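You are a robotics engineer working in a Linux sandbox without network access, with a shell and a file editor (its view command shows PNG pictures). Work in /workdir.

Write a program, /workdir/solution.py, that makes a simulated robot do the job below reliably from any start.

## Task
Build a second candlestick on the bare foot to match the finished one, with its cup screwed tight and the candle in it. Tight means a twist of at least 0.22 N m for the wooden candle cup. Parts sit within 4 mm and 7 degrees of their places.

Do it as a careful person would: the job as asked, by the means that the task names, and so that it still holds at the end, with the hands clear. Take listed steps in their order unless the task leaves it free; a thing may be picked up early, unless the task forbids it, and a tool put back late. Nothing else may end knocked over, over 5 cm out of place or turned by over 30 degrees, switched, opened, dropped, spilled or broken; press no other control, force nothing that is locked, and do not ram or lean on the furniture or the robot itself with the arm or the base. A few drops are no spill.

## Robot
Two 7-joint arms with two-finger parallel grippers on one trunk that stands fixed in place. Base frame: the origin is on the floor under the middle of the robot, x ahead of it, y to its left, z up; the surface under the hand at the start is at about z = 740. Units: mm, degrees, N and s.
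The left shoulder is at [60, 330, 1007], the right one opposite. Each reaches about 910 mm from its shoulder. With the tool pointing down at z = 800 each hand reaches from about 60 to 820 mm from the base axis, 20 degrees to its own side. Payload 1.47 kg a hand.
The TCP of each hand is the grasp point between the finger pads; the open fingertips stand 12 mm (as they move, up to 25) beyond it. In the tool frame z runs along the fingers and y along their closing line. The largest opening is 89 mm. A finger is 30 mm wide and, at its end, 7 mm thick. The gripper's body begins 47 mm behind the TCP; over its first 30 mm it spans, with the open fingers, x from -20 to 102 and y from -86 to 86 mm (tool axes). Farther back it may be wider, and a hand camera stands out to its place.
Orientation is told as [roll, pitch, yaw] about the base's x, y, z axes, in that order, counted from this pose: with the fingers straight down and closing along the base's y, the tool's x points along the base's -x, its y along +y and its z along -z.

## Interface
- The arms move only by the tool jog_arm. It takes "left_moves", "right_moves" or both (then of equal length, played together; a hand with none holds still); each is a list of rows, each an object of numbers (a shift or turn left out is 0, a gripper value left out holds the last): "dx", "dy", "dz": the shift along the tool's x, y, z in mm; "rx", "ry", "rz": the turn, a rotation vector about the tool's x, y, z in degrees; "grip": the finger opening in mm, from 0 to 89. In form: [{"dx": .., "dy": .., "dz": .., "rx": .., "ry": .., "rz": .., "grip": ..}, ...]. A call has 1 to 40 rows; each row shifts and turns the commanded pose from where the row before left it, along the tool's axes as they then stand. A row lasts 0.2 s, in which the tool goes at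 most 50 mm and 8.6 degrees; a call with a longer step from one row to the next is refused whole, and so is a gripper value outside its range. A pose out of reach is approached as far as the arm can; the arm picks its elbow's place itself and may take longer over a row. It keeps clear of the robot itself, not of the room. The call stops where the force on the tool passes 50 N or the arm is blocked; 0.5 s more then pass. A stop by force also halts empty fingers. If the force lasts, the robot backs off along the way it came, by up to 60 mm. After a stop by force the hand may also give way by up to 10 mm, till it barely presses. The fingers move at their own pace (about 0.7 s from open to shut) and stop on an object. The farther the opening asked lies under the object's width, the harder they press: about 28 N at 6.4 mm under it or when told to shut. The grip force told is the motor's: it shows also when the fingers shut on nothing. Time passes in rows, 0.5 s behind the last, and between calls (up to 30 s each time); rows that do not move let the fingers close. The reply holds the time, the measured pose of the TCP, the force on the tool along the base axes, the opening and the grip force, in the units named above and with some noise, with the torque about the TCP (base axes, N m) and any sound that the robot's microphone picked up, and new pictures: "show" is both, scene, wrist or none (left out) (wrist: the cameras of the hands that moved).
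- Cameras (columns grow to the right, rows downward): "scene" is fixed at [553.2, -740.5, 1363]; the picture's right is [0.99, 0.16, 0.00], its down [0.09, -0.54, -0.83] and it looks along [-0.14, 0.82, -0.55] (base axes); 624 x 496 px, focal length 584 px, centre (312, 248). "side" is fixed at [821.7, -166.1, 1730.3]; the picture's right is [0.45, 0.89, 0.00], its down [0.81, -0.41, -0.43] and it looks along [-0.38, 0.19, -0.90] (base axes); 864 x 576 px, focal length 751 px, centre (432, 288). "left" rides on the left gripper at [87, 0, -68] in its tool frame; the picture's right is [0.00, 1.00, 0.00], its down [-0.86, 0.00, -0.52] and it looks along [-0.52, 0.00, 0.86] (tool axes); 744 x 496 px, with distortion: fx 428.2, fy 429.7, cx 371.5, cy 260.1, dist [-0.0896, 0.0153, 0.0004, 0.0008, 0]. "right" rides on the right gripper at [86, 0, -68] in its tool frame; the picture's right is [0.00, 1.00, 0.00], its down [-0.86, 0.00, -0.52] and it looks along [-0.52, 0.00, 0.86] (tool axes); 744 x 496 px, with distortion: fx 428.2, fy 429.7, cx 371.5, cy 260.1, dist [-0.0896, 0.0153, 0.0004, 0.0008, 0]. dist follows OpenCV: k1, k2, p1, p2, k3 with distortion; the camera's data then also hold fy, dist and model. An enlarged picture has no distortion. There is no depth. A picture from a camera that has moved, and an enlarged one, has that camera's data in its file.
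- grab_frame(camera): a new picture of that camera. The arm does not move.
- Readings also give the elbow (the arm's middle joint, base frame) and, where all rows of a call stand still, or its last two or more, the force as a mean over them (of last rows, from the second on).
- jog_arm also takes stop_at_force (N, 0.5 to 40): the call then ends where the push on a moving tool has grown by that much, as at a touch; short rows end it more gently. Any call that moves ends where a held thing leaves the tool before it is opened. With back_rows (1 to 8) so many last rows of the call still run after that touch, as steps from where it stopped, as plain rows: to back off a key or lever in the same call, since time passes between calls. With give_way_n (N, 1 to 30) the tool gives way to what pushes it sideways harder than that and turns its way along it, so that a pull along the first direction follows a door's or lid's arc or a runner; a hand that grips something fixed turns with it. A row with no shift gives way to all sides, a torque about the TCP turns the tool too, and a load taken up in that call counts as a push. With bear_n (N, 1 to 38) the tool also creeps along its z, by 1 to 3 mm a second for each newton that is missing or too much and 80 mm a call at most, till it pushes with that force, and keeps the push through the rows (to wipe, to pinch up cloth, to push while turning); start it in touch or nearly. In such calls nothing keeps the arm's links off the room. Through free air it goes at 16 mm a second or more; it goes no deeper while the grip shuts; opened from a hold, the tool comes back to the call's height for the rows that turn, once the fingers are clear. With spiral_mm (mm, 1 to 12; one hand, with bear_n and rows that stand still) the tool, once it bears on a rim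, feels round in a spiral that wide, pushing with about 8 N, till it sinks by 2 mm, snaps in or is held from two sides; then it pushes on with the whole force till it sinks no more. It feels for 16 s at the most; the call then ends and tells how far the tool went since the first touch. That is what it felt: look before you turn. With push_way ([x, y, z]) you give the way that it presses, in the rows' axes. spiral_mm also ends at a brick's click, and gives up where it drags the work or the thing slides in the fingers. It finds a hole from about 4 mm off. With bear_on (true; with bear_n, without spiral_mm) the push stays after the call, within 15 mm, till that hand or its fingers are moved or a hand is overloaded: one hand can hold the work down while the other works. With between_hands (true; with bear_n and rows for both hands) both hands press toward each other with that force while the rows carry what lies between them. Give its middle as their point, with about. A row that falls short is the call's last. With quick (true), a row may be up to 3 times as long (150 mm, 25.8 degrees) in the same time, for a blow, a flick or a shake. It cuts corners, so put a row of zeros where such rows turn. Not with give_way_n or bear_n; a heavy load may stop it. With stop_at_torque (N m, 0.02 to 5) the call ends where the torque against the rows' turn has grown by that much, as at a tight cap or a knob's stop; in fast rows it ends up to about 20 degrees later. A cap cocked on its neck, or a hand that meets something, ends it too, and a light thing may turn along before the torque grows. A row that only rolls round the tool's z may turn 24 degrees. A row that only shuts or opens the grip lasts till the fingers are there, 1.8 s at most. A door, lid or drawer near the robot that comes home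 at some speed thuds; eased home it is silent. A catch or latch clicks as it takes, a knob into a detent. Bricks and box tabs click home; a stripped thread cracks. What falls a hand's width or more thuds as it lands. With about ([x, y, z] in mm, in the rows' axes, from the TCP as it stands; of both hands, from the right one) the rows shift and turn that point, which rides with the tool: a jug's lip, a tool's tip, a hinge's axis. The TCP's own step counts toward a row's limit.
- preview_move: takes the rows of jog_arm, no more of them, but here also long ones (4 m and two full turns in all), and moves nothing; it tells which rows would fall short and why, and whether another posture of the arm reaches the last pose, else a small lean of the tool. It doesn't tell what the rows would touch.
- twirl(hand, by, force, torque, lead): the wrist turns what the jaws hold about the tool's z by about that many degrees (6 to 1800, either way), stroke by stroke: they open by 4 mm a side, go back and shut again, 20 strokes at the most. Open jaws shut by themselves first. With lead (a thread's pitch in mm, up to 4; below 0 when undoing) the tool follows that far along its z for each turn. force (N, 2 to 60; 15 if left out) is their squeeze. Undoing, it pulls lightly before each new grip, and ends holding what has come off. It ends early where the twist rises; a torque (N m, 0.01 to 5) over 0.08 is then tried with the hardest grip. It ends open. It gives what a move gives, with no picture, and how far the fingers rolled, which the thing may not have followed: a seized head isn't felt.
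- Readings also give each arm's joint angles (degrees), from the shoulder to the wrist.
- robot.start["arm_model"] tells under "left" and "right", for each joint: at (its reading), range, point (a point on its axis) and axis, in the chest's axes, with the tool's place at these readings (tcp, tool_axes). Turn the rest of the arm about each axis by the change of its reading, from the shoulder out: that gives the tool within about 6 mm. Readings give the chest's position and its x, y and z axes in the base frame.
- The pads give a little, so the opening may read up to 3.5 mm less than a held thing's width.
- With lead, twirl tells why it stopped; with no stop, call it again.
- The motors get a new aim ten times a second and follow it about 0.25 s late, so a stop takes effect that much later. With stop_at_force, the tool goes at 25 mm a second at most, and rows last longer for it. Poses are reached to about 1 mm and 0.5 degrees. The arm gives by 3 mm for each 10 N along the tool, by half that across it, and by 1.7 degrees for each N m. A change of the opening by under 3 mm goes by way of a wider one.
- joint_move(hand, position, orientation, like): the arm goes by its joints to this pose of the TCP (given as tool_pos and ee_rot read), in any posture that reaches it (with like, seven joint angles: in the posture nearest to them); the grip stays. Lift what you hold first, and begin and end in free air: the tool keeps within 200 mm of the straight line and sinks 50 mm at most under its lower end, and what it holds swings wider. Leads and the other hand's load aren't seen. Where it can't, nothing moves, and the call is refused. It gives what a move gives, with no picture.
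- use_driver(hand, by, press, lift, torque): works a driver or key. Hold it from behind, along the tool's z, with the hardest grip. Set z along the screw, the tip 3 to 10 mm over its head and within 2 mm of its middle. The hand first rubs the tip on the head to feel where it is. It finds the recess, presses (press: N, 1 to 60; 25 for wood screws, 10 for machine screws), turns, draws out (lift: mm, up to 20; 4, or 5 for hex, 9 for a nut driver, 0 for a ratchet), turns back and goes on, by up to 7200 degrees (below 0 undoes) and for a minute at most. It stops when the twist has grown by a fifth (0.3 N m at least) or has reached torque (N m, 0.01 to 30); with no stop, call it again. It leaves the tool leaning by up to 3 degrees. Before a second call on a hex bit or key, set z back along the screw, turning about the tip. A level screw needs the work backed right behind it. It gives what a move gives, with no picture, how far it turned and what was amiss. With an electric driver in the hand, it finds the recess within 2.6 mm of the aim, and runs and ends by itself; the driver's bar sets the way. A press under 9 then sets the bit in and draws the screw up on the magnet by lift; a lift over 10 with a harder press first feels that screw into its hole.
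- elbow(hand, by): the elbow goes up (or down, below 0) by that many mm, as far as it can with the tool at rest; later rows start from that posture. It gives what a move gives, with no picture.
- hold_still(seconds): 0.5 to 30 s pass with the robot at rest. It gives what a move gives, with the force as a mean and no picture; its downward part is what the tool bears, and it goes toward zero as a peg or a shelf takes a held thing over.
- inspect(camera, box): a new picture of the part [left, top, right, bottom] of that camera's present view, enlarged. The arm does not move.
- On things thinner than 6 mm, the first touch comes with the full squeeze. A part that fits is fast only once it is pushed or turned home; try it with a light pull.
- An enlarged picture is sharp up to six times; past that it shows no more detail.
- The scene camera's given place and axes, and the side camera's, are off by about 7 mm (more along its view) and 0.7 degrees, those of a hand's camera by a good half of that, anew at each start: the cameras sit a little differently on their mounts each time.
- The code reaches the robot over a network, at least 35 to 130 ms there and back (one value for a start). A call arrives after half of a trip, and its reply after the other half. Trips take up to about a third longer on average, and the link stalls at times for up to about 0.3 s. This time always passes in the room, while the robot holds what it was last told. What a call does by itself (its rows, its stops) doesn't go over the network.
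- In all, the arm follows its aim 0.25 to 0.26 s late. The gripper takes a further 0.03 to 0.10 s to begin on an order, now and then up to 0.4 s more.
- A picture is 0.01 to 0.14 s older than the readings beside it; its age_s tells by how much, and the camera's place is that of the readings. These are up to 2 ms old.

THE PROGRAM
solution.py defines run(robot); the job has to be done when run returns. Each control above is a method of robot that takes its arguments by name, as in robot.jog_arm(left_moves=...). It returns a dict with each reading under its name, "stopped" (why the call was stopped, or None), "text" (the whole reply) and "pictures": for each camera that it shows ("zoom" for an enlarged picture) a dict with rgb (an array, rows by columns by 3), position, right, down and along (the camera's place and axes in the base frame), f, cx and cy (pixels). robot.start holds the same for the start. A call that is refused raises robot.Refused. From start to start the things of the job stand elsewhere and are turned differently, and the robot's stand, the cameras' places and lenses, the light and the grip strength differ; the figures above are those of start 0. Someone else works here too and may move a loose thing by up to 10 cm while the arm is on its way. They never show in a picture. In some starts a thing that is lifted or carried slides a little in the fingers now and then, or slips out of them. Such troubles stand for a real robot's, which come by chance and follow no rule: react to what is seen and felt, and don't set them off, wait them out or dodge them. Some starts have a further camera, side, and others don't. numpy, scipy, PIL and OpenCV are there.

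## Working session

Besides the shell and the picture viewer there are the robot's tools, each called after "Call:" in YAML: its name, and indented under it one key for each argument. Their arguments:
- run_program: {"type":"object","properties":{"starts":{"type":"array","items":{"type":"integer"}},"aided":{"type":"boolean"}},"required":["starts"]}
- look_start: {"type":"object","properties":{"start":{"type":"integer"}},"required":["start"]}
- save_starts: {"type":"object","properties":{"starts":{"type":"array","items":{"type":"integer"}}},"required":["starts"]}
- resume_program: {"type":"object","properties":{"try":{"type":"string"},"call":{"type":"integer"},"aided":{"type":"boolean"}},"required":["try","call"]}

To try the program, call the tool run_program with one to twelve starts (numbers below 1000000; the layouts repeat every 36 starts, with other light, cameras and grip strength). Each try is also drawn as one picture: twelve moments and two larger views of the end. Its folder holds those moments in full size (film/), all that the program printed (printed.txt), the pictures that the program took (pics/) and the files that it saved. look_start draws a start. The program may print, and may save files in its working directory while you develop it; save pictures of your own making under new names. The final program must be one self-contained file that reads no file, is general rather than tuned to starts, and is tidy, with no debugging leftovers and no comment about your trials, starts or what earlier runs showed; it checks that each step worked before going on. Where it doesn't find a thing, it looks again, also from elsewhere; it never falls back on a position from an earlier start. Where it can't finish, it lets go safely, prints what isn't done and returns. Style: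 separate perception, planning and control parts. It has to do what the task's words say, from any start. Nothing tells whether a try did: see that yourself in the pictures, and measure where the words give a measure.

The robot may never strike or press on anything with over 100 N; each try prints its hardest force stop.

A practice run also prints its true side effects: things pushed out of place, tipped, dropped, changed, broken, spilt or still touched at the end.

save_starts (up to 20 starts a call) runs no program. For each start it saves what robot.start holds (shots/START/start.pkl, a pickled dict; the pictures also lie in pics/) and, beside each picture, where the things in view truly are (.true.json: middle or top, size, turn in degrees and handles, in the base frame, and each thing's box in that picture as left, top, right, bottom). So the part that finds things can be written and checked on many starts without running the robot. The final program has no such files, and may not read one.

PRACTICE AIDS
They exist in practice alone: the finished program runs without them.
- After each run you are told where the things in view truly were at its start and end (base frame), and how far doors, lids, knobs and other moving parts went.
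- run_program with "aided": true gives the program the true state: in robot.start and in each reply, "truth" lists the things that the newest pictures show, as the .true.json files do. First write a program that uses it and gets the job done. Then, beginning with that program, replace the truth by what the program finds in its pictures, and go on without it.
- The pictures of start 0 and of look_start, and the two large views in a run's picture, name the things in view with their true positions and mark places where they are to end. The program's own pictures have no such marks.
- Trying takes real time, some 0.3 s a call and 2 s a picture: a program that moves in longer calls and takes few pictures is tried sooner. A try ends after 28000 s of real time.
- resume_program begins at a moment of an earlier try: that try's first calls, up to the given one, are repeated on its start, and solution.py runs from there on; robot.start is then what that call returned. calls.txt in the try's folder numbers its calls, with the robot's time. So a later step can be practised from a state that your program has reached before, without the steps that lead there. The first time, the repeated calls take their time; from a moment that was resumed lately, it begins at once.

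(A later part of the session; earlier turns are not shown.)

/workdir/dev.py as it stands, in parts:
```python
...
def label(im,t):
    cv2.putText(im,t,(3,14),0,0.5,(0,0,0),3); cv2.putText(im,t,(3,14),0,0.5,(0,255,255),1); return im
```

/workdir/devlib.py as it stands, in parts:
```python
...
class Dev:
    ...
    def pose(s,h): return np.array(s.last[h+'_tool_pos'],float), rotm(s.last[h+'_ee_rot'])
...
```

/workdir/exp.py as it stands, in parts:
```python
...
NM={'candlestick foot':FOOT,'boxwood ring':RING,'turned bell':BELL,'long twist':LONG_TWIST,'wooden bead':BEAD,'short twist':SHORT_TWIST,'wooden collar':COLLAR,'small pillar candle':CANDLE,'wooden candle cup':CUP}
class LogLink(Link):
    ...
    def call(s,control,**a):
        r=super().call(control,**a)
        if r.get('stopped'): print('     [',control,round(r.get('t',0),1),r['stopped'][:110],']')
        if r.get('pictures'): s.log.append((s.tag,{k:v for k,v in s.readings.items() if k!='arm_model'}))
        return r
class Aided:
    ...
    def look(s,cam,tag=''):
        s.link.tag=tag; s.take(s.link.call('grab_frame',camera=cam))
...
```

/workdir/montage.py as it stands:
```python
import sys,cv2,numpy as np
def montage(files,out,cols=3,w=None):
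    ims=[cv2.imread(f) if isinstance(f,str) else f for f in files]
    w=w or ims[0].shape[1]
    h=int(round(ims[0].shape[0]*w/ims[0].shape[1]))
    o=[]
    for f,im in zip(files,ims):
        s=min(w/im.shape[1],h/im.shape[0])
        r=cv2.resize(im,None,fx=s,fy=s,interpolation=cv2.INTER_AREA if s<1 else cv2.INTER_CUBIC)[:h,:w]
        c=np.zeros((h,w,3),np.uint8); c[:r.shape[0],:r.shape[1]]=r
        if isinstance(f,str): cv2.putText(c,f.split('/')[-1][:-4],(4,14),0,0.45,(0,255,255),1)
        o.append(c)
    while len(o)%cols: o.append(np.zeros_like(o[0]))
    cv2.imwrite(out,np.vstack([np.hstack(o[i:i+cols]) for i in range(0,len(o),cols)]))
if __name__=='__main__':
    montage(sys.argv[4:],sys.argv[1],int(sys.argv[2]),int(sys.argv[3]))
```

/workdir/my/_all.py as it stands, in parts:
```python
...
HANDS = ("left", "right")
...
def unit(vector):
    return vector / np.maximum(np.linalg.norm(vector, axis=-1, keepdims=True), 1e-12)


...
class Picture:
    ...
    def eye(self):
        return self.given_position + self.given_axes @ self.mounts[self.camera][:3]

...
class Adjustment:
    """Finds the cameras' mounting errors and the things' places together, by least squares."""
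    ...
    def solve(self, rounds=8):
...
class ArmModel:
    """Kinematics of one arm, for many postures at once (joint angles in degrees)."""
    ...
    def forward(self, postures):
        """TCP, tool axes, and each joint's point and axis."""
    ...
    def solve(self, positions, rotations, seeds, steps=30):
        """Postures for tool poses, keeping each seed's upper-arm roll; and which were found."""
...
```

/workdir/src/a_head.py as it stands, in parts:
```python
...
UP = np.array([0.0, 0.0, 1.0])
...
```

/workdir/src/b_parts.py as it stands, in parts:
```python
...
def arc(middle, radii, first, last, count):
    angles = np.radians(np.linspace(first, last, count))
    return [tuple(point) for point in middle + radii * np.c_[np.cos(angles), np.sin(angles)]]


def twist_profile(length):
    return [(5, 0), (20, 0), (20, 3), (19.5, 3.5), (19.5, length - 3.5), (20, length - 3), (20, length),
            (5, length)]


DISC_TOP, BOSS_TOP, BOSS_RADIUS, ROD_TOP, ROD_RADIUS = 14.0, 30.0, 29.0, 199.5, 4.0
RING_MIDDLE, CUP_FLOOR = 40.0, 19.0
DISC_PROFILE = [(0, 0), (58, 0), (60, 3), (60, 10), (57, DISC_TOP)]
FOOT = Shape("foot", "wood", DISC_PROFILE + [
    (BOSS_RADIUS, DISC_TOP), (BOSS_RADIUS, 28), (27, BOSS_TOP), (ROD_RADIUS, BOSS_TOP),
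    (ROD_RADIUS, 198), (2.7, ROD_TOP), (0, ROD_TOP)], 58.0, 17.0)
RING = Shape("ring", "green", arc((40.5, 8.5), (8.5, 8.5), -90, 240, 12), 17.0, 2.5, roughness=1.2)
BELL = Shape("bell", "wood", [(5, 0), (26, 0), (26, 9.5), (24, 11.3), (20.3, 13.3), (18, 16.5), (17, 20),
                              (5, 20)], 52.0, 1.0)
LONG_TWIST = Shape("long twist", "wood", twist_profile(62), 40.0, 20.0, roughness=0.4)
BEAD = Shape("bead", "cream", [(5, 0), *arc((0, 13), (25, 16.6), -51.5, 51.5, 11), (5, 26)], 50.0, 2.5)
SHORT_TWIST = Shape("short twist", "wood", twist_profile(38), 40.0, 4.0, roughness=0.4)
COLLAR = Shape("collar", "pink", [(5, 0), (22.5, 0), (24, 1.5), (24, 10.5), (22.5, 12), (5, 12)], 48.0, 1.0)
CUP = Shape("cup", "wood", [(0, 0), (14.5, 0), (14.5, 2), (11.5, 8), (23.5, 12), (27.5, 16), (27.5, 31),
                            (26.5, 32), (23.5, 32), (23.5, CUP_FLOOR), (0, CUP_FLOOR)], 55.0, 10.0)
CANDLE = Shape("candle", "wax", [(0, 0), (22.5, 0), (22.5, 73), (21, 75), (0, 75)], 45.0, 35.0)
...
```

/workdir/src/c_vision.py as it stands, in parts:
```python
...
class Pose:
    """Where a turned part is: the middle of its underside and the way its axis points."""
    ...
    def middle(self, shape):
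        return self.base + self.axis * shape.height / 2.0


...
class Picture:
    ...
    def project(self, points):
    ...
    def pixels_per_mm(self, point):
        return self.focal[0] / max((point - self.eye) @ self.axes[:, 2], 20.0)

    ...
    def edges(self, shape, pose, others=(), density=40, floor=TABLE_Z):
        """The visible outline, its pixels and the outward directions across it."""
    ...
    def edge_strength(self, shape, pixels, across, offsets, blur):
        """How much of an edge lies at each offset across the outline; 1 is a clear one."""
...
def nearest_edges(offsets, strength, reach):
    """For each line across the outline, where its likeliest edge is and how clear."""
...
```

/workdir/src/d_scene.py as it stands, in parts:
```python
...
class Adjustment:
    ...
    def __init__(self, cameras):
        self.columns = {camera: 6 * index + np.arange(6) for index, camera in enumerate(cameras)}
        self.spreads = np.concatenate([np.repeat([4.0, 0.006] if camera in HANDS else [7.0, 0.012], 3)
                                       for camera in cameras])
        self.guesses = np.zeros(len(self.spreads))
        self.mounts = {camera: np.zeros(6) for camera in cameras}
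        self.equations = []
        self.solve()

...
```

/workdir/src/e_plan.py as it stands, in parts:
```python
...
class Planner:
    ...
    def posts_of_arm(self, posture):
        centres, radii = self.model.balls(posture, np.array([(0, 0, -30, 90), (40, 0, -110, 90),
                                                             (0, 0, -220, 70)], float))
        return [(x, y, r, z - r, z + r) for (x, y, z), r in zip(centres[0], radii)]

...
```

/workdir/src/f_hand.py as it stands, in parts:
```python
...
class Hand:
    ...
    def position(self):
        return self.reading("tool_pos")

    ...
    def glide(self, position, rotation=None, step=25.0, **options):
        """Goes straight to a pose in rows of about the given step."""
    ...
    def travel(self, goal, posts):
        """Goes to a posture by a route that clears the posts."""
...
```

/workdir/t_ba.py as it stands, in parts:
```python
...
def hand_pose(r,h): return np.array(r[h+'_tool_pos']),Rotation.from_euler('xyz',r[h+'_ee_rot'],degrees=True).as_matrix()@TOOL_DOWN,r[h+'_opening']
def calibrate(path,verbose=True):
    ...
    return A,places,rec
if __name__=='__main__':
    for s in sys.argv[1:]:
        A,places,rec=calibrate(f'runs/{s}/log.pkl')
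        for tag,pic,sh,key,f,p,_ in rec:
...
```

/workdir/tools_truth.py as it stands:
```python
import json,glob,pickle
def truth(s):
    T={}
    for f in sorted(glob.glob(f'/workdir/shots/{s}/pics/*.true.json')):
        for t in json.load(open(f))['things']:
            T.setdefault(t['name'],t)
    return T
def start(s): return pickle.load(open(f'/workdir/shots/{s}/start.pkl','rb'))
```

```bash
cd /workdir && python3 - <<'E'
s=open('src/b_parts.py').read()
s=s.replace('''[(5, 0), (20, 0), (20, 3), (19.5, 3.5), (19.5, length - 3.5), (20, length - 3), (20, length),
            (5, length)]''','''[(BORE, 0), (20.3, 0), (20.3, 3), (19.8, 3.5), (19.8, length - 3.5), (20.3, length - 3), (20.3, length),
            (BORE, length)]''')
s=s.replace('[(5, 0), (26, 0), (26, 9.5), (24, 11.3), (20.3, 13.3), (18, 16.5), (17, 20),\n                              (5, 20)]','[(BORE, 0), (27, 0), (27, 9.5), (25, 11.3), (21, 13.3), (18.7, 16.5), (17.7, 20),\n                              (BORE, 20)]')
s=s.replace('[(5, 0), *arc((0, 13), (25, 16.6), -51.5, 51.5, 11), (5, 26)]','[(BORE, 0), *arc((0, 13), (25.5, 16.6), -51.5, 51.5, 11), (BORE, 26)]')
s=s.replace('[(5, 0), (22.5, 0), (24, 1.5), (24, 10.5), (22.5, 12), (5, 12)]','[(BORE, 0), (23, 0), (24.5, 1.5), (24.5, 10.5), (23, 12), (BORE, 12)]')
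s=s.replace('RING_MIDDLE, CUP_FLOOR = 40.0, 19.0','RING_MIDDLE, CUP_FLOOR, BORE = 40.0, 19.0, 4.6')
open('src/b_parts.py','w').write(s)
s=open('src/d_scene.py').read()
s=s.replace("np.repeat([4.0, 0.006] if camera in HANDS else [7.0, 0.012], 3)\n                                       for camera in cameras])","np.array([4.0, 4.0, 10.0, 0.008, 0.008, 0.008])\n                                       * (0.6 if camera in HANDS else 1.0) for camera in cameras])")
open('src/d_scene.py','w').write(s)
E
cat > t_prof.py <<'E'
from t_ba import *
from multiprocessing import Pool
def work(s):
    A,places,rec=calibrate(f'runs/{s}/log.pkl',False)
    E=np.array([A.values[c]-k[1:] for k,c in places.items()]); print(s,'mean',E.mean(0),'sd',E.std(0),'miss',np.percentile(A.misses,[50,90]),'L',A.mounts['left']*[1,1,1,57,57,57],'R',A.mounts['right']*[1,1,1,57,57,57],'scene',A.mounts['scene']*[1,1,1,57,57,57])
    out=[]
    for tag,pic,sh,key,f,p,others in rec:
        p=Pose(np.r_[A.values[places[key]],740]); sc=pic.pixels_per_mm(p.middle(sh))
        if sc<1.5 or pic.camera not in HANDS: continue
        o,px,ac,_=pic.edges(sh,p,others,200)
        reach=(3+2*sh.roughness)*sc; off=np.arange(-reach,reach,.25); st=pic.edge_strength(sh,px,ac,off,max(.7,.7*sh.roughness*sc))
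        fo,cl=nearest_edges(off,st,reach*1.5)
        d=o.points-p.base; rad=unit(d*[1,1,0]); w=np.cross(o.tangents,o.points-pic.eye); w=unit(w); 
        k=np.sum((pic.project(o.points+0.1*w)-px)*ac,1)*10; n2=np.c_[np.sum(w*rad,1),w[:,2]]
        rz=np.c_[np.hypot(d[:,0],d[:,1]),d[:,2]]
        out.append((sh.name,np.c_[rz+n2*(fo/k)[:,None],n2][cl>.6],(f.pose.base-p.base)@pic.axes))
    return out
if __name__=='__main__':
    R=sum(Pool(2).map(work,sys.argv[1:]),[]); ims=[]
    for sh in (FOOT,RING,BELL,LONG_TWIST,BEAD,SHORT_TWIST,COLLAR,CUP,CANDLE):
        P=np.vstack([r[1] for r in R if r[0]==sh.name]); D=np.array([r[2] for r in R if r[0]==sh.name]); print(sh.name,len(D),np.median(D,0),D.std(0))
        H=min(sh.height,40) if sh is FOOT else sh.height; k=600/(max(sh.radius,H)+8); im=np.zeros((620,620,3),'f4')
        T=lambda p:np.c_[10+p[:,0]*k,600-(p[:,1]+2)*k]
        for q,n in zip(T(P),P[:,2:]):
            t=np.array([n[1],n[0]])*4; lay=(tuple((q-t).astype(int)),tuple((q+t).astype(int)))
            for a in np.linspace(-1,1,9):
                u=(q+a*t).astype(int)
                if 0<=u.min() and u.max()<620: im[u[1],u[0]]+=1
        im=cv2.GaussianBlur(im,(0,0),1); im=np.clip(255*np.sqrt(im/np.percentile(im[im>0.05],99)),0,255).astype('u1')
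        for g in range(0,80,2 if k>12 else 5):
            c=(70,40,0) if g%10 else (140,80,0)
            m=im.copy(); cv2.line(m,(int(10+g*k),0),(int(10+g*k),620),c); cv2.line(m,(0,int(600-(g+2)*k)),(620,int(600-(g+2)*k)),c); im=np.maximum(im,m)
        cv2.polylines(im,[T(sh.profile).astype('i4')],True,(0,0,255)); ims.append(label(im,sh.name))
    montage(ims,'my/prof.png',3,620)
E
time OMP_NUM_THREADS=1 python3 t_prof.py 018_start12 018_start32 018_start1 018_start19
```

```text
018_start12 mean [-1.21 -0.25] sd [0.4  0.22] miss [1.88 5.71] L [-0.45 -1.74  8.94 -0.29  0.1   0.2 ] R [-0.31  0.89 -9.36 -0.1   0.23 -0.09] scene [ 2.97  1.99  5.11 -0.34  0.25 -0.13]
018_start19 mean [-0.38  0.17] sd [0.28 0.91] miss [1.34 2.92] L [ 1.7  -1.8  -7.76 -0.37 -0.4   0.54] R [ 0.62 -4.08 -1.27 -0.49  0.03  0.46] scene [ 6.6   0.66  5.94  0.74 -0.37  0.36]
foot 17 [ 0.13 -0.03  0.89] [0.47 0.45 0.51]
ring 14 [ 0.3  -0.26  0.9 ] [0.63 0.77 1.27]
bell 18 [-0.02  0.13 -0.29] [0.53 0.47 1.08]
long twist 26 [ 0.04 -0.54 -0.59] [1.03 0.62 1.4 ]
bead 17 [-0.15  0.46 -1.49] [1.14 0.47 1.5 ]
short twist 16 [-0.03 -0.53 -0.3 ] [0.72 0.39 1.02]
collar 22 [ 0.04  0.26 -0.08] [0.35 0.22 0.58]
cup 13 [ 0.05  0.44 -1.55] [0.73 1.06 1.54]
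candle 17 [0.11 0.01 0.71] [0.63 0.45 0.66]
real	2m29.655s
user	4m27.780s
sys	0m1.:00s
```

View /workdir/my/prof.png

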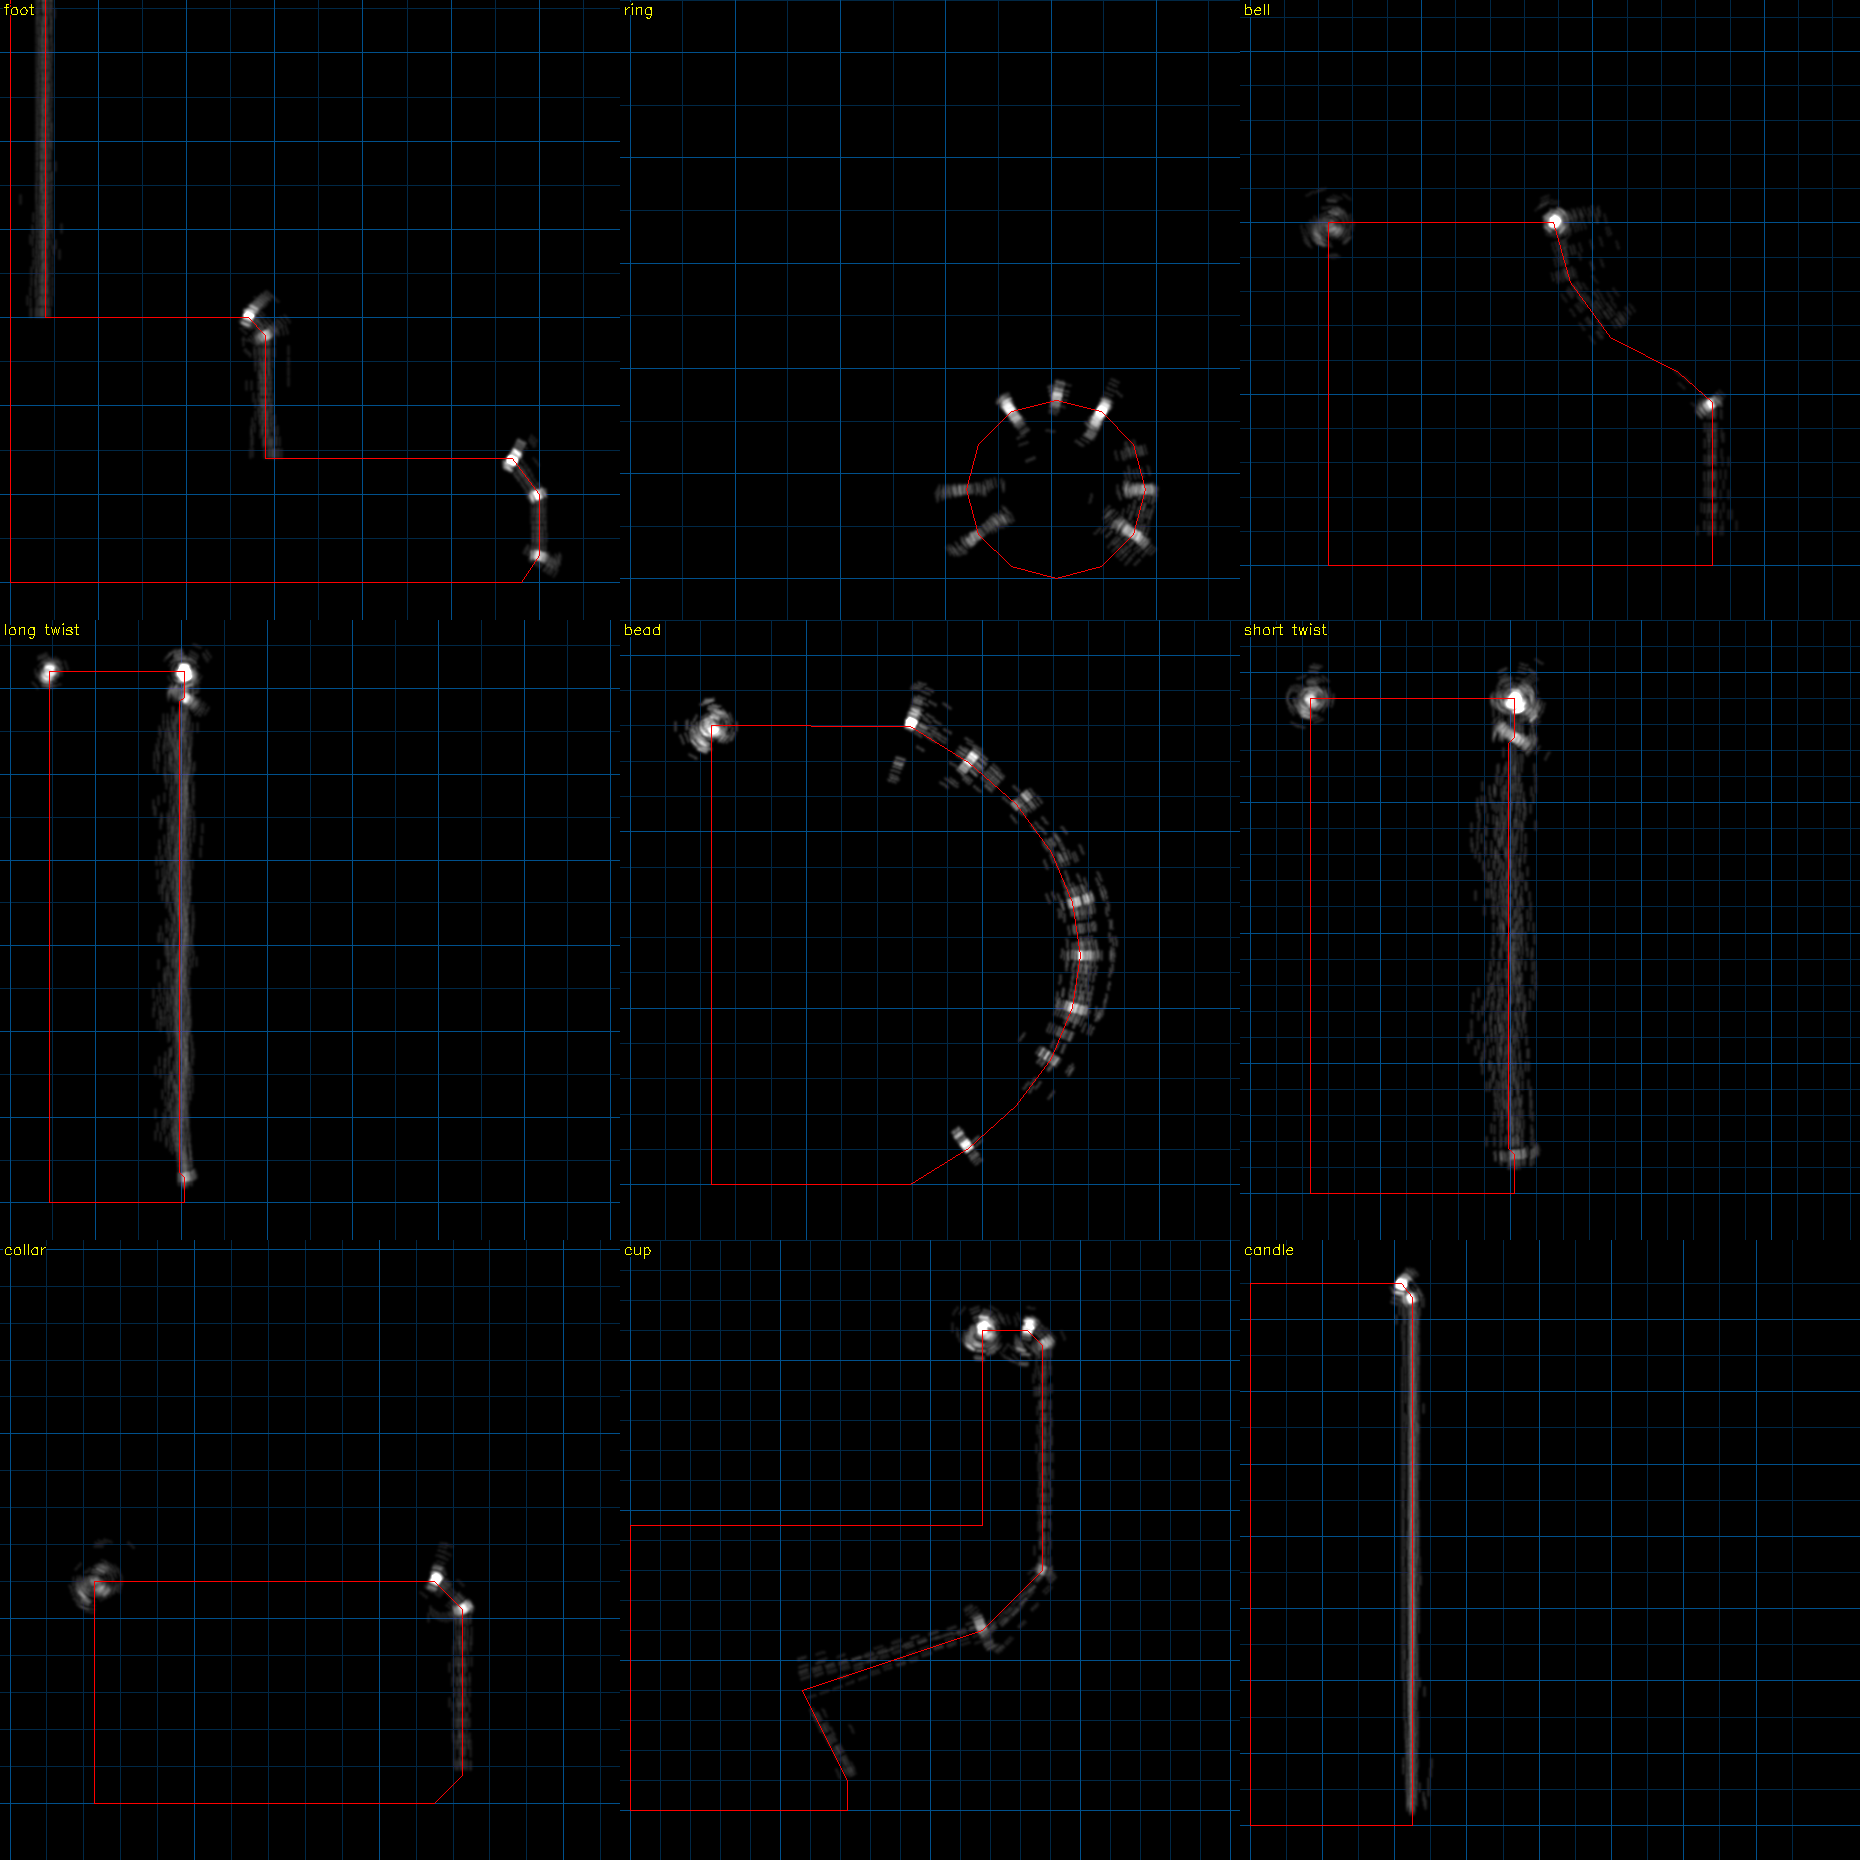

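```bash
cd /workdir && sed -i 's/(25.5, 16.6)/(25.7, 16.6)/' src/b_parts.py && cat > t_res.py <<'E'
from t_ba import *
from multiprocessing import Pool
def work(s):
    A,places,rec=calibrate(f'runs/{s}/log.pkl',False)
    out=[]
    for (tag,pic,sh,key,f,p,others),eq in zip(rec,A.equations):
        out.append(dict(tag=tag,cam=pic.camera,p0=pic.given_position,A=pic.given_axes,name=sh.name,key=key,eq=eq,local=(f.point-pic.eye)@pic.axes,support=f.support,visible=f.visible,off=f.point-f.pose.base,pic=id(pic)))
    pickle.dump((out,A.values,places),open(f'my/ba_{s}.pkl','wb'))
if __name__=='__main__': Pool(2).map(work,sys.argv[1:])
E
cat > t_res2.py <<'E'
from dev import *
ims=[]
for s in sys.argv[1:]:
  out,V,places=pickle.load(open(f'my/ba_{s}.pkl','rb'))
  for cam in HANDS:
    im=np.zeros((496,744,3),'u1'); pics=[]
    for o in out:
        if o['cam']!=cam: continue
        c,rows,val=o['eq']; W=-rows[:,2:5]; r=np.linalg.solve(W,val-rows@V[c]); l=o['local']
        uv=l[:2]/l[2]*428+[372,260]; d=(l[:2]/l[2]-(l-r)[:2]/(l-r)[2])*428
        if o['tag'] not in pics: pics.append(o['tag'])
        col=[(0,0,255),(0,255,0),(255,128,0),(0,255,255),(255,0,255)][pics.index(o['tag'])] if o['tag'].startswith('survey') else (160,160,160)
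        cv2.circle(im,tuple(uv.astype(int)),2,col,-1); cv2.line(im,tuple(uv.astype(int)),tuple((uv+d*30).astype(int)),col,1,cv2.LINE_AA)
    ims.append(label(im,s+cam))
montage(ims,'my/res.png',2,744)
E
export OMP_NUM_THREADS=1; python3 t_res.py 018_start12 018_start32 018_start1 018_start19 && python3 t_res2.py 018_start12 018_start19 018_start1
```

```text
(no output)
```

View /workdir/my/res.png

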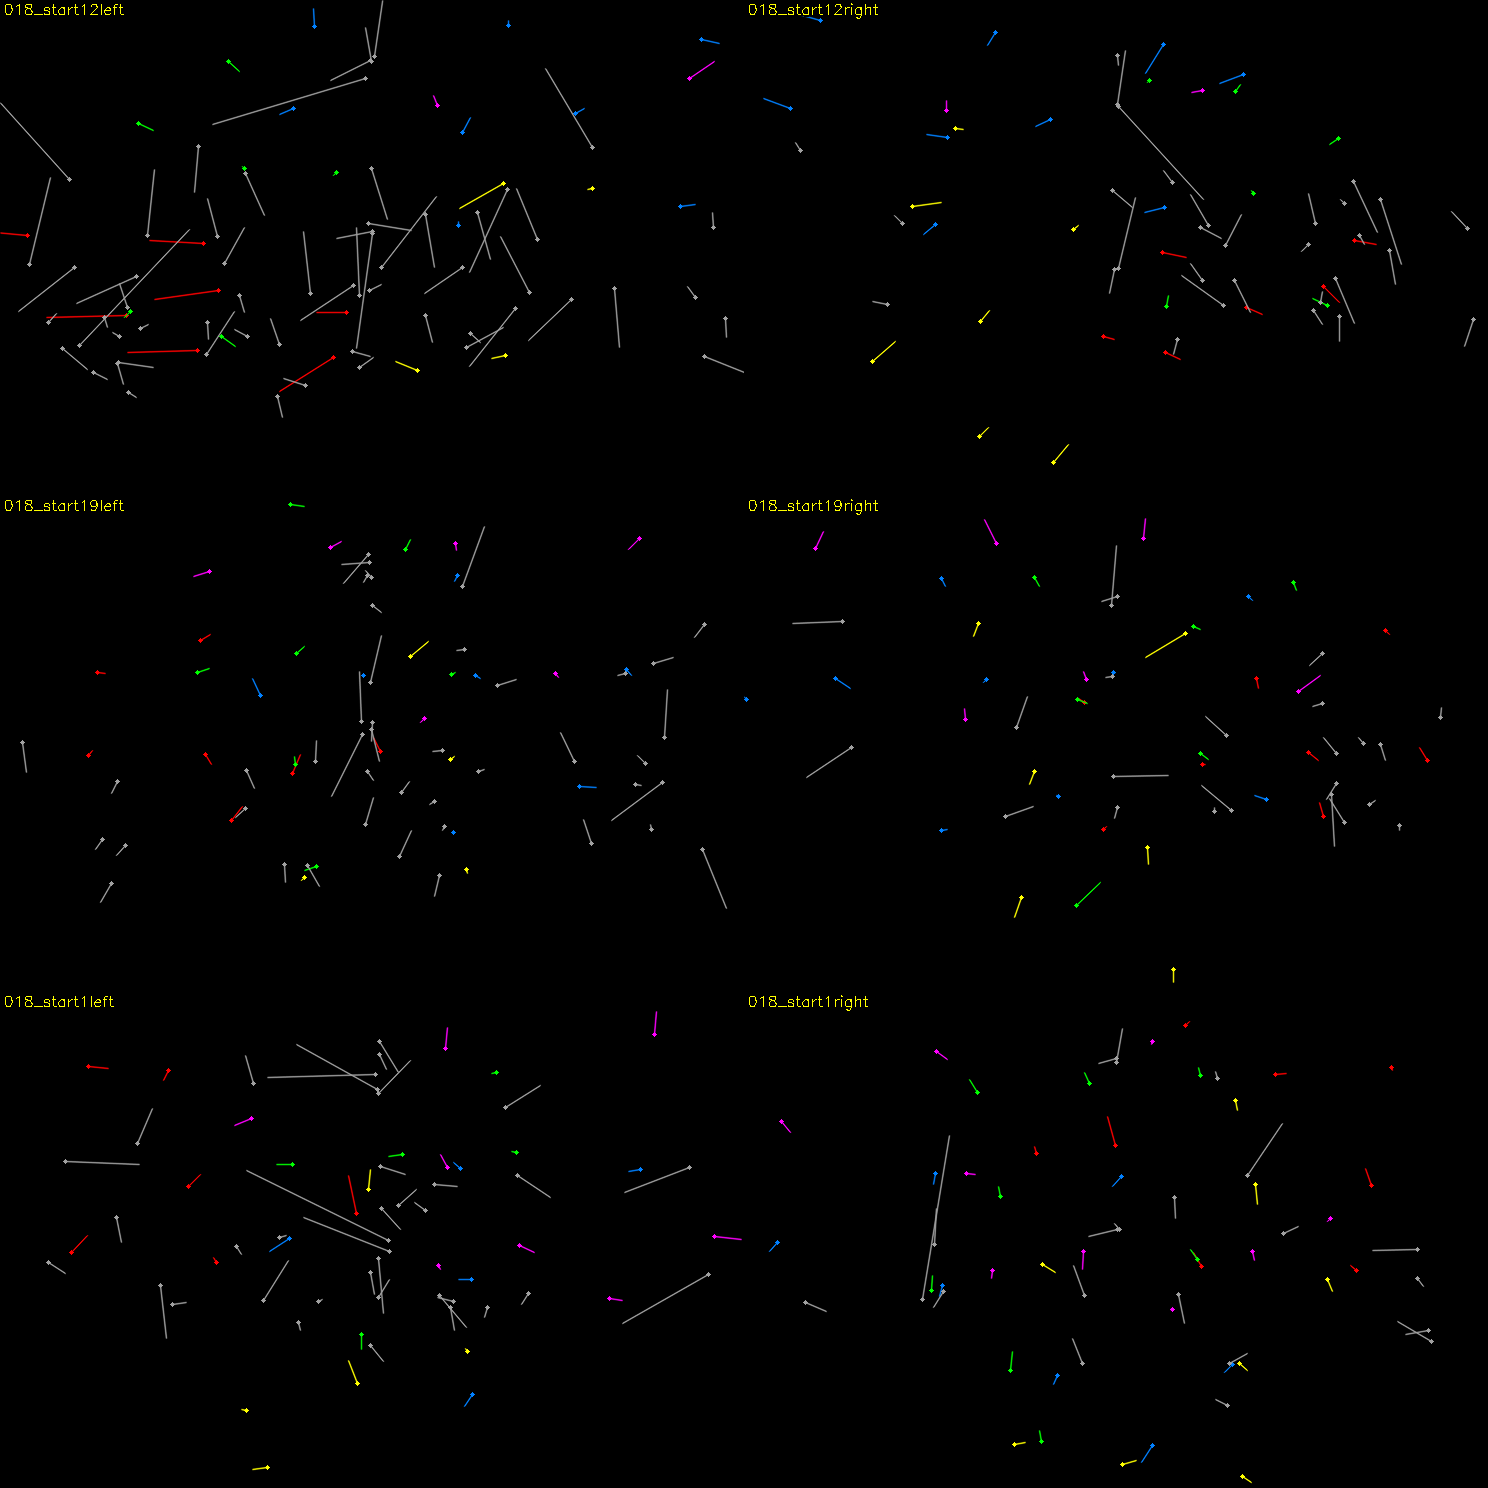

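```bash
cd /workdir && cat > t_res3.py <<'E'
from dev import *
for s in sys.argv[1:]:
  out,V,places=pickle.load(open(f'my/ba_{s}.pkl','rb'))
  out=[o for o in out if o['cam'] in HANDS]
  for hyp in ('none','focal','focal+k1','table','picrot','pictrans'):
    keys={}; eqs=[]; prior={}
    for o in out:
        c,rows,val=o['eq']; W=-rows[:,2:5]; l=o['local']; x=l[:2]/l[2]; ex={}
        if 'focal' in hyp: ex[(o['cam'],'f')]=(np.r_[l[:2],0],0.02)
        if 'k1' in hyp: ex[(o['cam'],'k')]=(np.r_[l[:2],0]*(x@x),0.02)
        if hyp=='table': ex['tz']=(o['A'][2],3)
        for i in range(3):
            if hyp=='picrot': ex[(o['cam'],o['tag'],i)]=(np.cross(np.eye(3)[i],l),0.002)
            if hyp=='pictrans': ex[(o['cam'],o['tag'],i)]=(np.eye(3)[i],0.7)
        for k in ex: keys.setdefault(k,len(V)+len(keys)); prior[keys[k]]=ex[k][1]
        eqs.append((np.r_[c,[keys[k] for k in ex]].astype(int),np.column_stack([rows]+[W@v[0] for v in ex.values()]),val))
    A=Adjustment(('left','right','scene','side')); A.guesses=np.r_[np.zeros(24),V[24:],np.zeros(len(keys))]; A.spreads=np.r_[A.spreads,np.full(len(V)-24,30),[prior[i] for i in sorted(prior)]]; A.equations=eqs; A.solve(15)
    E=np.array([A.values[c]-k[1:] for k,c in places.items()])
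    print(s[4:],hyp.ljust(9),'miss',np.percentile(A.misses,[50,90]),'mean',E.mean(0),'sd',E.std(0),'Lz',A.mounts['left'][2].round(1),'Rz',A.mounts['right'][2].round(1),(A.values[len(V):]*100) if len(keys)<5 else np.abs(A.values[len(V):]).max().round(4))
E
python3 t_res3.py 018_start12 018_start32 018_start1 018_start19
```

```text
start12 none      miss [2.11 6.05] mean [-1.2  -0.28] sd [0.4  0.22] Lz 8.9 Rz -9.3 []
start12 focal     miss [2.03 6.12] mean [-1.2  -0.21] sd [0.38 0.24] Lz 8.2 Rz -9.0 [ 0.22 -0.09]
start12 focal+k1  miss [2.09 6.17] mean [-1.18 -0.21] sd [0.37 0.24] Lz 8.3 Rz -9.1 [ 0.15  0.18 -0.12  0.15]
start12 table     miss [2.09 5.91] mean [-1.22 -0.27] sd [0.41 0.23] Lz 8.8 Rz -9.4 [20.32]
start12 picrot    miss [0.89 2.65] mean [-0.87 -0.46] sd [0.46 0.21] Lz 8.8 Rz -9.8 0.0042
start12 pictrans  miss [0.97 2.45] mean [-1.   -0.41] sd [0.41 0.18] Lz 8.8 Rz -9.6 1.9318
start32 none      miss [1.61 3.29] mean [-0.46 -0.18] sd [0.36 0.28] Lz -1.0 Rz 0.1 []
start32 focal     miss [1.6  3.33] mean [-0.46 -0.17] sd [0.37 0.28] Lz -1.0 Rz -0.1 [0.03 0.04]
start32 focal+k1  miss [1.58 3.27] mean [-0.45 -0.18] sd [0.37 0.28] Lz -1.0 Rz -0.1 [-0.05  0.16 -0.02  0.27]
start32 table     miss [1.61 3.31] mean [-0.47 -0.18] sd [0.36 0.28] Lz -1.0 Rz 0.0 [8.82]
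start32 picrot    miss [1.14 2.66] mean [-0.72 -0.34] sd [0.25 0.27] Lz -1.3 Rz -0.6 0.0027
start32 pictrans  miss [1.1  2.62] mean [-0.54 -0.22] sd [0.24 0.25] Lz -1.2 Rz -0.5 0.7842
start1 none      miss [1.54 2.98] mean [-0.58 -0.15] sd [0.24 0.43] Lz 0.4 Rz 2.2 []
start1 focal     miss [1.49 3.  ] mean [-0.58 -0.14] sd [0.25 0.43] Lz 0.4 Rz 2.5 [ 0.02 -0.09]
start1 focal+k1  miss [1.43 3.12] mean [-0.6  -0.13] sd [0.25 0.43] Lz 0.4 Rz 2.6 [ 0.13 -0.45 -0.03 -0.24]
start1 table     miss [1.52 2.96] mean [-0.58 -0.15] sd [0.24 0.42] Lz 0.4 Rz 2.2 [2.6]
start1 picrot    miss [0.87 1.9 ] mean [-0.24 -0.57] sd [0.26 0.38] Lz 0.8 Rz 1.7 0.0028
start1 pictrans  miss [0.83 1.92] mean [-0.39 -0.28] sd [0.19 0.38] Lz 0.6 Rz 2.1 0.9001
start19 none      miss [1.42 2.96] mean [-0.37  0.19] sd [0.28 0.91] Lz -7.8 Rz -1.3 []
start19 focal     miss [1.44 2.96] mean [-0.36  0.19] sd [0.28 0.93] Lz -7.6 Rz -0.9 [-0.04 -0.1 ]
start19 focal+k1  miss [1.44 2.96] mean [-0.37  0.19] sd [0.27 0.92] Lz -7.6 Rz -0.9 [ 0.01 -0.15 -0.11  0.03]
start19 table     miss [1.43 2.97] mean [-0.36  0.18] sd [0.28 0.91] Lz -7.7 Rz -1.2 [-7.85]
start19 picrot    miss [0.92 1.93] mean [-0.25  0.31] sd [0.33 1.03] Lz -7.6 Rz -1.1 0.0036
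start19 pictrans  miss [0.87 1.97] mean [-0.36  0.17] sd [0.29 1.13] Lz -7.7 Rz -1.3 0.7704
```

```bash
cd /workdir && cat > exp4.py <<'E'
def run(robot):
    A=Aided(robot); np.set_printoptions(precision=2)
    unknown=[(650,0,520,740,1030)]
    for h in HANDS:
        H=A.H[h]
        if H.position[2]<1130: H.glide(np.r_[H.position[:2],1130],step=40)
    def others(h): o=A.H['left' if h=='right' else 'right']; return o.planner.posts_of_arm(o.posture)
    for h in HANDS: A.H[h].travel(A.H[h].planner.parked,unknown+others(h))
    def series(h,tag):
        P=[]
        for w in (0,0.5,1.5):
            if w: A.link.call('hold_still',seconds=w)
            A.look(h,tag+f' {w}'); P.append(A.link.readings['pictures'][h])
        g=[cv2.cvtColor(p['rgb'],cv2.COLOR_RGB2GRAY).astype('f4')[:330] for p in P]
        print(tag,[(round(p['age_s'],2),np.round(cv2.phaseCorrelate(cv2.GaussianBlur(a,(0,0),1),cv2.GaussianBlur(g[-1],(0,0),1),cv2.createHanningWindow((744,330),cv2.CV_32F))[0],2).tolist(),np.round(np.array(p['position'])-P[-1]['position'],1).tolist(),np.round(428*np.linalg.norm(np.array(p['along'])-P[-1]['along']),2).item()) for a,p in zip(g[:2],P)])
    for h in HANDS:
        H=A.H[h]
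        for i,q in enumerate(([12,-32,0,108,0,100,-165],[2,1,0,90,31,88,-89],[28,-21,0,118,-17,56,34],[36,10,0,80,-29,100,115],[22,12,0,72,0,92,22])):
            H.travel(np.array(q,float),unknown+others(h)); series(h,f'survey {i}')
        H.glide(H.position-UP*50); series(h,'glide')
        H.travel(H.planner.parked,unknown+others(h))
    pickle.dump(A.link.log,open('log.pkl','wb'))
E
cat src/a_head.py src/b_parts.py src/e_plan.py src/f_hand.py exp.py exp4.py > solution.py
```

```text
(no output)
```

Call:
run_program:
  starts: [12]
  aided: true

```text
start 12: the program ran to its end; ended at 96 s after 96 calls; force stops 0; side effects: none; picture: runs/019_start12/film.png
truly, at the start (base frame, mm): candlestick foot middle [699.0, -74.0, 840.0], turned -85.0 degrees; boxwood ring middle [833.0, 217.0, 748.0], turned -53.0 degrees; turned bell middle [599.0, -204.0, 750.0], turned 127.0 degrees; long twist middle [578.0, 53.0, 771.0], turned 60.0 degrees; wooden bead middle [715.0, 238.0, 753.0], turned 5.0 degrees; short twist middle [803.0, -7.0, 759.0], turned -92.0 degrees; wooden collar middle [680.0, 47.0, 746.0], turned -131.0 degrees; small pillar candle middle [770.0, -199.0, 777.0], turned 108.0 degrees; wooden candle cup middle [758.0, -297.0, 756.0], turned 122.0 degrees
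truly, at the end (base frame, mm): candlestick foot middle [699.0, -74.0, 840.0], turned -85.0 degrees; boxwood ring middle [833.0, 217.0, 748.0], turned -53.0 degrees; turned bell middle [599.0, -204.0, 750.0], turned 127.0 degrees; long twist middle [578.0, 53.0, 771.0], turned 60.0 degrees; wooden bead middle [715.0, 238.0, 753.0], turned 5.0 degrees; short twist middle [803.0, -7.0, 759.0], turned -92.0 degrees; wooden collar middle [680.0, 47.0, 746.0], turned -131.0 degrees; small pillar candle middle [770.0, -199.0, 777.0], turned 108.0 degrees; wooden candle cup middle [758.0, -297.0, 756.0], turned 122.0 degrees
survey 0 [(0.09, [-0.37, -0.26], [-0.2, -0.4, 0.2], 0.63), (0.08, [0.01, -0.05], [0.0, 0.0, -0.1], 0.06)]
survey 1 [(0.11, [-0.07, 0.2], [0.8, 0.1, -0.4], 0.87), (0.09, [-0.0, 0.0], [0.0, 0.0, 0.0], 0.04)]
survey 2 [(0.1, [0.06, -0.14], [-0.2, -0.2, -0.2], 0.17), (0.11, [0.01, -0.04], [0.0, 0.1, 0.0], 0.04)]
survey 3 [(0.08, [0.7, -0.29], [-0.2, 0.0, 0.3], 0.75), (0.08, [-0.06, -0.01], [0.0, 0.0, -0.1], 0.06)]
survey 4 [(0.11, [0.19, -0.44], [0.1, 0.1, 0.0], 0.09), (0.1, [0.0, -0.0], [0.0, 0.0, 0.0], 0.0)]
glide [(0.08, [-0.02, 0.2], [-0.1, -0.1, -0.1], 0.13), (0.1, [0.04, -0.01], [-0.1, 0.0, 0.0], 0.0)]
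survey 0 [(0.08, [-0.23, -0.04], [-0.1, 0.3, 0.2], 0.61), (0.1, [0.0, -0.02], [0.0, 0.0, 0.0], 0.06)]
survey 1 [(0.1, [-0.27, -0.06], [0.5, 0.0, -0.4], 0.99), (0.08, [0.01, 0.01], [0.0, 0.0, 0.0], 0.04)]
survey 2 [(0.1, [0.35, -0.74], [-0.1, -0.6, 0.5], 0.65), (0.09, [0.03, 0.01], [0.0, -0.1, 0.0], 0.04)]
survey 3 [(0.1, [-2.99, 0.16], [-0.1, -0.2, 0.1], 1.43), (0.1, [0.0, -0.02], [0.0, 0.0, 0.0], 0.0)]
survey 4 [(0.1, [-0.01, 0.46], [0.2, 0.1, -0.1], 0.32), (0.1, [-0.0, 0.03], [0.0, 0.0, 0.0], 0.0)]
glide [(0.08, [0.24, 0.16], [-0.1, 0.0, 0.1], 0.04), (0.09, [0.01, -0.02], [0.0, 0.0, 0.0], 0.0)]
```

```bash
cd /workdir
python3 - <<'E'
import pickle
L=pickle.load(open('runs/019_start12/log.pkl','rb'))
pickle.dump([x for x in L if x[0].endswith('1.5')],open('runs/019_start12/log.pkl','wb'))
E
OMP_NUM_THREADS=1 python3 t_res.py 019_start12; python3 t_res3.py 019_start12
```

```text
start12 none      miss [0.81 1.58] mean [-1.37  0.25] sd [0.44 0.29] Lz 9.2 Rz -8.8 []
start12 focal     miss [0.82 1.64] mean [-1.37  0.26] sd [0.42 0.29] Lz 8.5 Rz -8.9 [0.15 0.  ]
start12 focal+k1  miss [0.81 1.56] mean [-1.37  0.24] sd [0.46 0.3 ] Lz 8.5 Rz -8.9 [ 0.1   0.09  0.05 -0.1 ]
start12 table     miss [0.81 1.33] mean [-1.3   0.25] sd [0.44 0.27] Lz 9.4 Rz -8.6 [-35.38]
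start12 picrot    miss [0.47 1.09] mean [-1.3   0.09] sd [0.5  0.22] Lz 9.0 Rz -9.1 0.0013
start12 pictrans  miss [0.47 1.07] mean [-1.41  0.12] sd [0.47 0.24] Lz 9.1 Rz -8.9 0.439
```

```bash
cd /workdir && cat > t_off.py <<'E'
from t_ba import *
for s in (0,3,6):
    L=pickle.load(open(f'runs/014_start{s}/log.pkl','rb')); R_=[]
    for tag,r in L:
        if tag.startswith('over') and 'ring' not in tag:
            h=list(r['pictures'])[0]; p,R,o=hand_pose(r,h); t=[t for t in r['truth'] if NM.get(t['name']) and tag=='over '+NM[t['name']].name][0]
            d=R.T@(np.array(t['centre'])-p); R_.append((*R[:2,1],d[1])); print(s,tag,h,R[:2,1],d[1].round(2))
    R_=np.array(R_); print('offset',np.linalg.lstsq(R_[:,:2],R_[:,2])[0], r['chest position'])
L=pickle.load(open(f'runs/019_start12/log.pkl','rb')); print(L[0][1]['chest position'],L[0][1]['chest axes'],L[4][1]['chest position'])
st=start(12)
for tag,r in L:
    h=list(r['pictures'])[0]; p,R,o=hand_pose(r,h); d=r['pictures'][h]; M=ArmModel(st['arm_model'][h],np.array(st['chest position']))
    print(tag,h,R.T@(d['position']-p),R.T@d['along'],M.forward(r[h+'_joint angles'])[0][0]-p)
E
python3 t_off.py
```

```text
0 over bell left [-0.56  0.83] 0.25
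0 over long twist right [-0.99 -0.12] 0.85
0 over bead right [0.4  0.92] 0.44
0 over short twist left [-0.57  0.82] -0.22
0 over collar right [0.23 0.97] 0.13
0 over cup left [0.91 0.41] 0.19
offset [-0.19  0.17] [-0.0, -0.1, 1006.8]
3 over bell right [-1. -0.] 0.04
3 over long twist left [ 0.96 -0.29] -0.12
3 over bead left [-0.05  1.  ] -0.13
3 over short twist right [-1.  0.] -0.46
3 over collar right [0.5  0.86] 0.05
3 over cup right [-1.  0.] 0.53
offset [-0.04 -0.03] [0.1, 0.1, 1007.0]
6 over bell right [0.44 0.9 ] -0.13
6 over long twist left [ 1.   -0.07] 0.12
6 over bead left [ 1.   -0.07] 0.19
6 over short twist right [-1.   -0.07] 0.45
6 over collar left [ 1.   -0.08] -0.06
6 over cup left [1.  0.1] 0.42
offset [ 0.04 -0.17] [-0.0, 0.1, 1007.1]
[-0.2, 0.1, 1007.0] [[1.0, 0.0, 0.0], [0.0, 1.0, 0.0], [0.0, 0.0, 1.0]] [-0.2, 0.1, 1007.0]
survey 0 1.5 left [ 87.24  -0.39 -68.36] [-0.52 -0.    0.86] [-0.28 -0.05  0.17]
survey 1 1.5 left [ 87.44   0.65 -67.9 ] [-0.52  0.    0.86] [-0.26 -0.1   0.32]
survey 2 1.5 left [ 86.38   0.35 -68.77] [-0.52 -0.    0.86] [-0.33  0.4  -0.27]
survey 3 1.5 left [ 86.28  -0.47 -68.66] [-0.52 -0.    0.86] [-0.28  0.17  0.07]
survey 4 1.5 left [ 85.79   0.51 -68.32] [-0.52 -0.    0.86] [-0.42 -0.78  0.05]
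glide 1.5 left [ 86.1    0.42 -68.4 ] [-0.52  0.    0.86] [-0.04  0.09 -0.27]
survey 0 1.5 right [ 87.12   0.37 -67.67] [-0.52  0.    0.86] [ 0.03 -0.22  0.41]
survey 1 1.5 right [ 86.56  -0.48 -67.85] [-0.52 -0.    0.86] [-0.42  0.11  0.47]
survey 2 1.5 right [ 86.27  -0.21 -68.01] [-0.52 -0.    0.86] [-0.26  0.39  0.03]
survey 3 1.5 right [ 86.39   1.   -67.92] [-0.52  0.    0.86] [-0.38 -0.54  0.1 ]
survey 4 1.5 right [ 85.83  -0.08 -67.86] [-0.52 -0.    0.86] [-0.44  0.31 -0.43]
glide 1.5 right [ 86.04  -0.08 -67.95] [-0.52 -0.    0.86] [-0.29  0.11  0.4 ]
```

```bash
cd /workdir && cat > t_off.py <<'E'
from t_ba import *
for run in ('019_start12','018_start12','018_start32','018_start1','018_start19','014_start0','014_start3','014_start6'):
  L=pickle.load(open(f'runs/{run}/log.pkl','rb'))
  for h in HANDS:
    X=[];Y=[];W=[];RR=[]
    for tag,r in L:
        if h not in r['pictures']: continue
        p,R,o=hand_pose(r,h); d=r['pictures'][h]; A=Rotation.from_matrix(np.column_stack([d['right'],d['down'],d['along']])).as_matrix()
        X.append(np.hstack([R,np.eye(3)])); Y.append(d['position']-p); RR.append((R,A))
    X=np.vstack(X);Y=np.concatenate(Y); c=np.linalg.lstsq(X,Y)[0]
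    M=Rotation.from_matrix([R.T@A for R,A in RR]).mean().as_matrix()
    w=np.concatenate([Rotation.from_matrix(A@M.T@R.T).as_rotvec(degrees=True) for R,A in RR]); k=np.linalg.lstsq(X,w)[0]
    print(run,h,'mount',c[:3],'world',c[3:],'res',(X@c-Y).std().round(2),'rot world',k[3:],(X@k-w).std().round(3))
E
python3 t_off.py
```

```text
019_start12 left mount [ 86.59  -0.02 -67.73] world [-0.67 -0.5   0.63] res 0.09 rot world [0.01 0.05 0.02] 0.023
019_start12 right mount [ 86.54   0.16 -67.69] world [-0.62  0.19  0.11] res 0.13 rot world [0.03 0.06 0.02] 0.027
018_start12 left mount [ 86.5   -0.09 -67.74] world [-0.63 -0.46  0.44] res 0.23 rot world [ 0.03  0.05 -0.03] 0.032
018_start12 right mount [ 86.53  -0.03 -67.66] world [-0.58  0.15  0.05] res 0.16 rot world [ 0.01  0.05 -0.  ] 0.036
018_start32 left mount [ 86.46  -0.04 -67.75] world [-0.64 -0.38  0.47] res 0.17 rot world [-0.01 -0.05  0.03] 0.032
018_start32 right mount [ 86.41   0.12 -68.  ] world [-0.37  0.26 -0.37] res 0.23 rot world [-0.03  0.    0.07] 0.042
018_start1 left mount [ 86.58   0.04 -67.74] world [ 0.23 -0.62  0.41] res 0.24 rot world [0.02 0.07 0.  ] 0.043
018_start1 right mount [ 86.57   0.1  -67.92] world [-0.25 -0.33 -0.07] res 0.22 rot world [ 0.07  0.07 -0.07] 0.052
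018_start19 left mount [ 86.48  -0.01 -68.14] world [-0.22  0.55  0.05] res 0.31 rot world [-0.    0.02 -0.05] 0.053
018_start19 right mount [ 86.65  -0.01 -67.85] world [ 0.15  0.61 -0.22] res 0.28 rot world [-0.    0.   -0.02] 0.036
014_start0 left mount [ 86.69   0.06 -67.89] world [-0.31 -0.7   0.24] res 0.17 rot world [ 0.   -0.    0.05] 0.033
014_start0 right mount [ 86.23   0.28 -68.05] world [-0.5  -0.16 -0.56] res 0.25 rot world [-0.04 -0.05 -0.23] 0.057
014_start3 left mount [ 85.91  -0.   -68.58] world [ 0.75 -0.21 -0.68] res 0.21 rot world [-0.05  0.03 -0.02] 0.029
014_start3 right mount [ 86.56  -0.12 -67.95] world [ 0.11 -0.42 -0.32] res 0.2 rot world [-0.04  0.03 -0.05] 0.026
014_start6 left mount [ 86.63  -0.03 -67.91] world [ 1.05 -0.19  0.46] res 0.2 rot world [-0.05 -0.02 -0.15] 0.026
014_start6 right mount [ 86.87  -0.11 -67.41] world [ 0.27 -0.48  0.43] res 0.19 rot world [-0.02 -0.06 -0.12] 0.03
```

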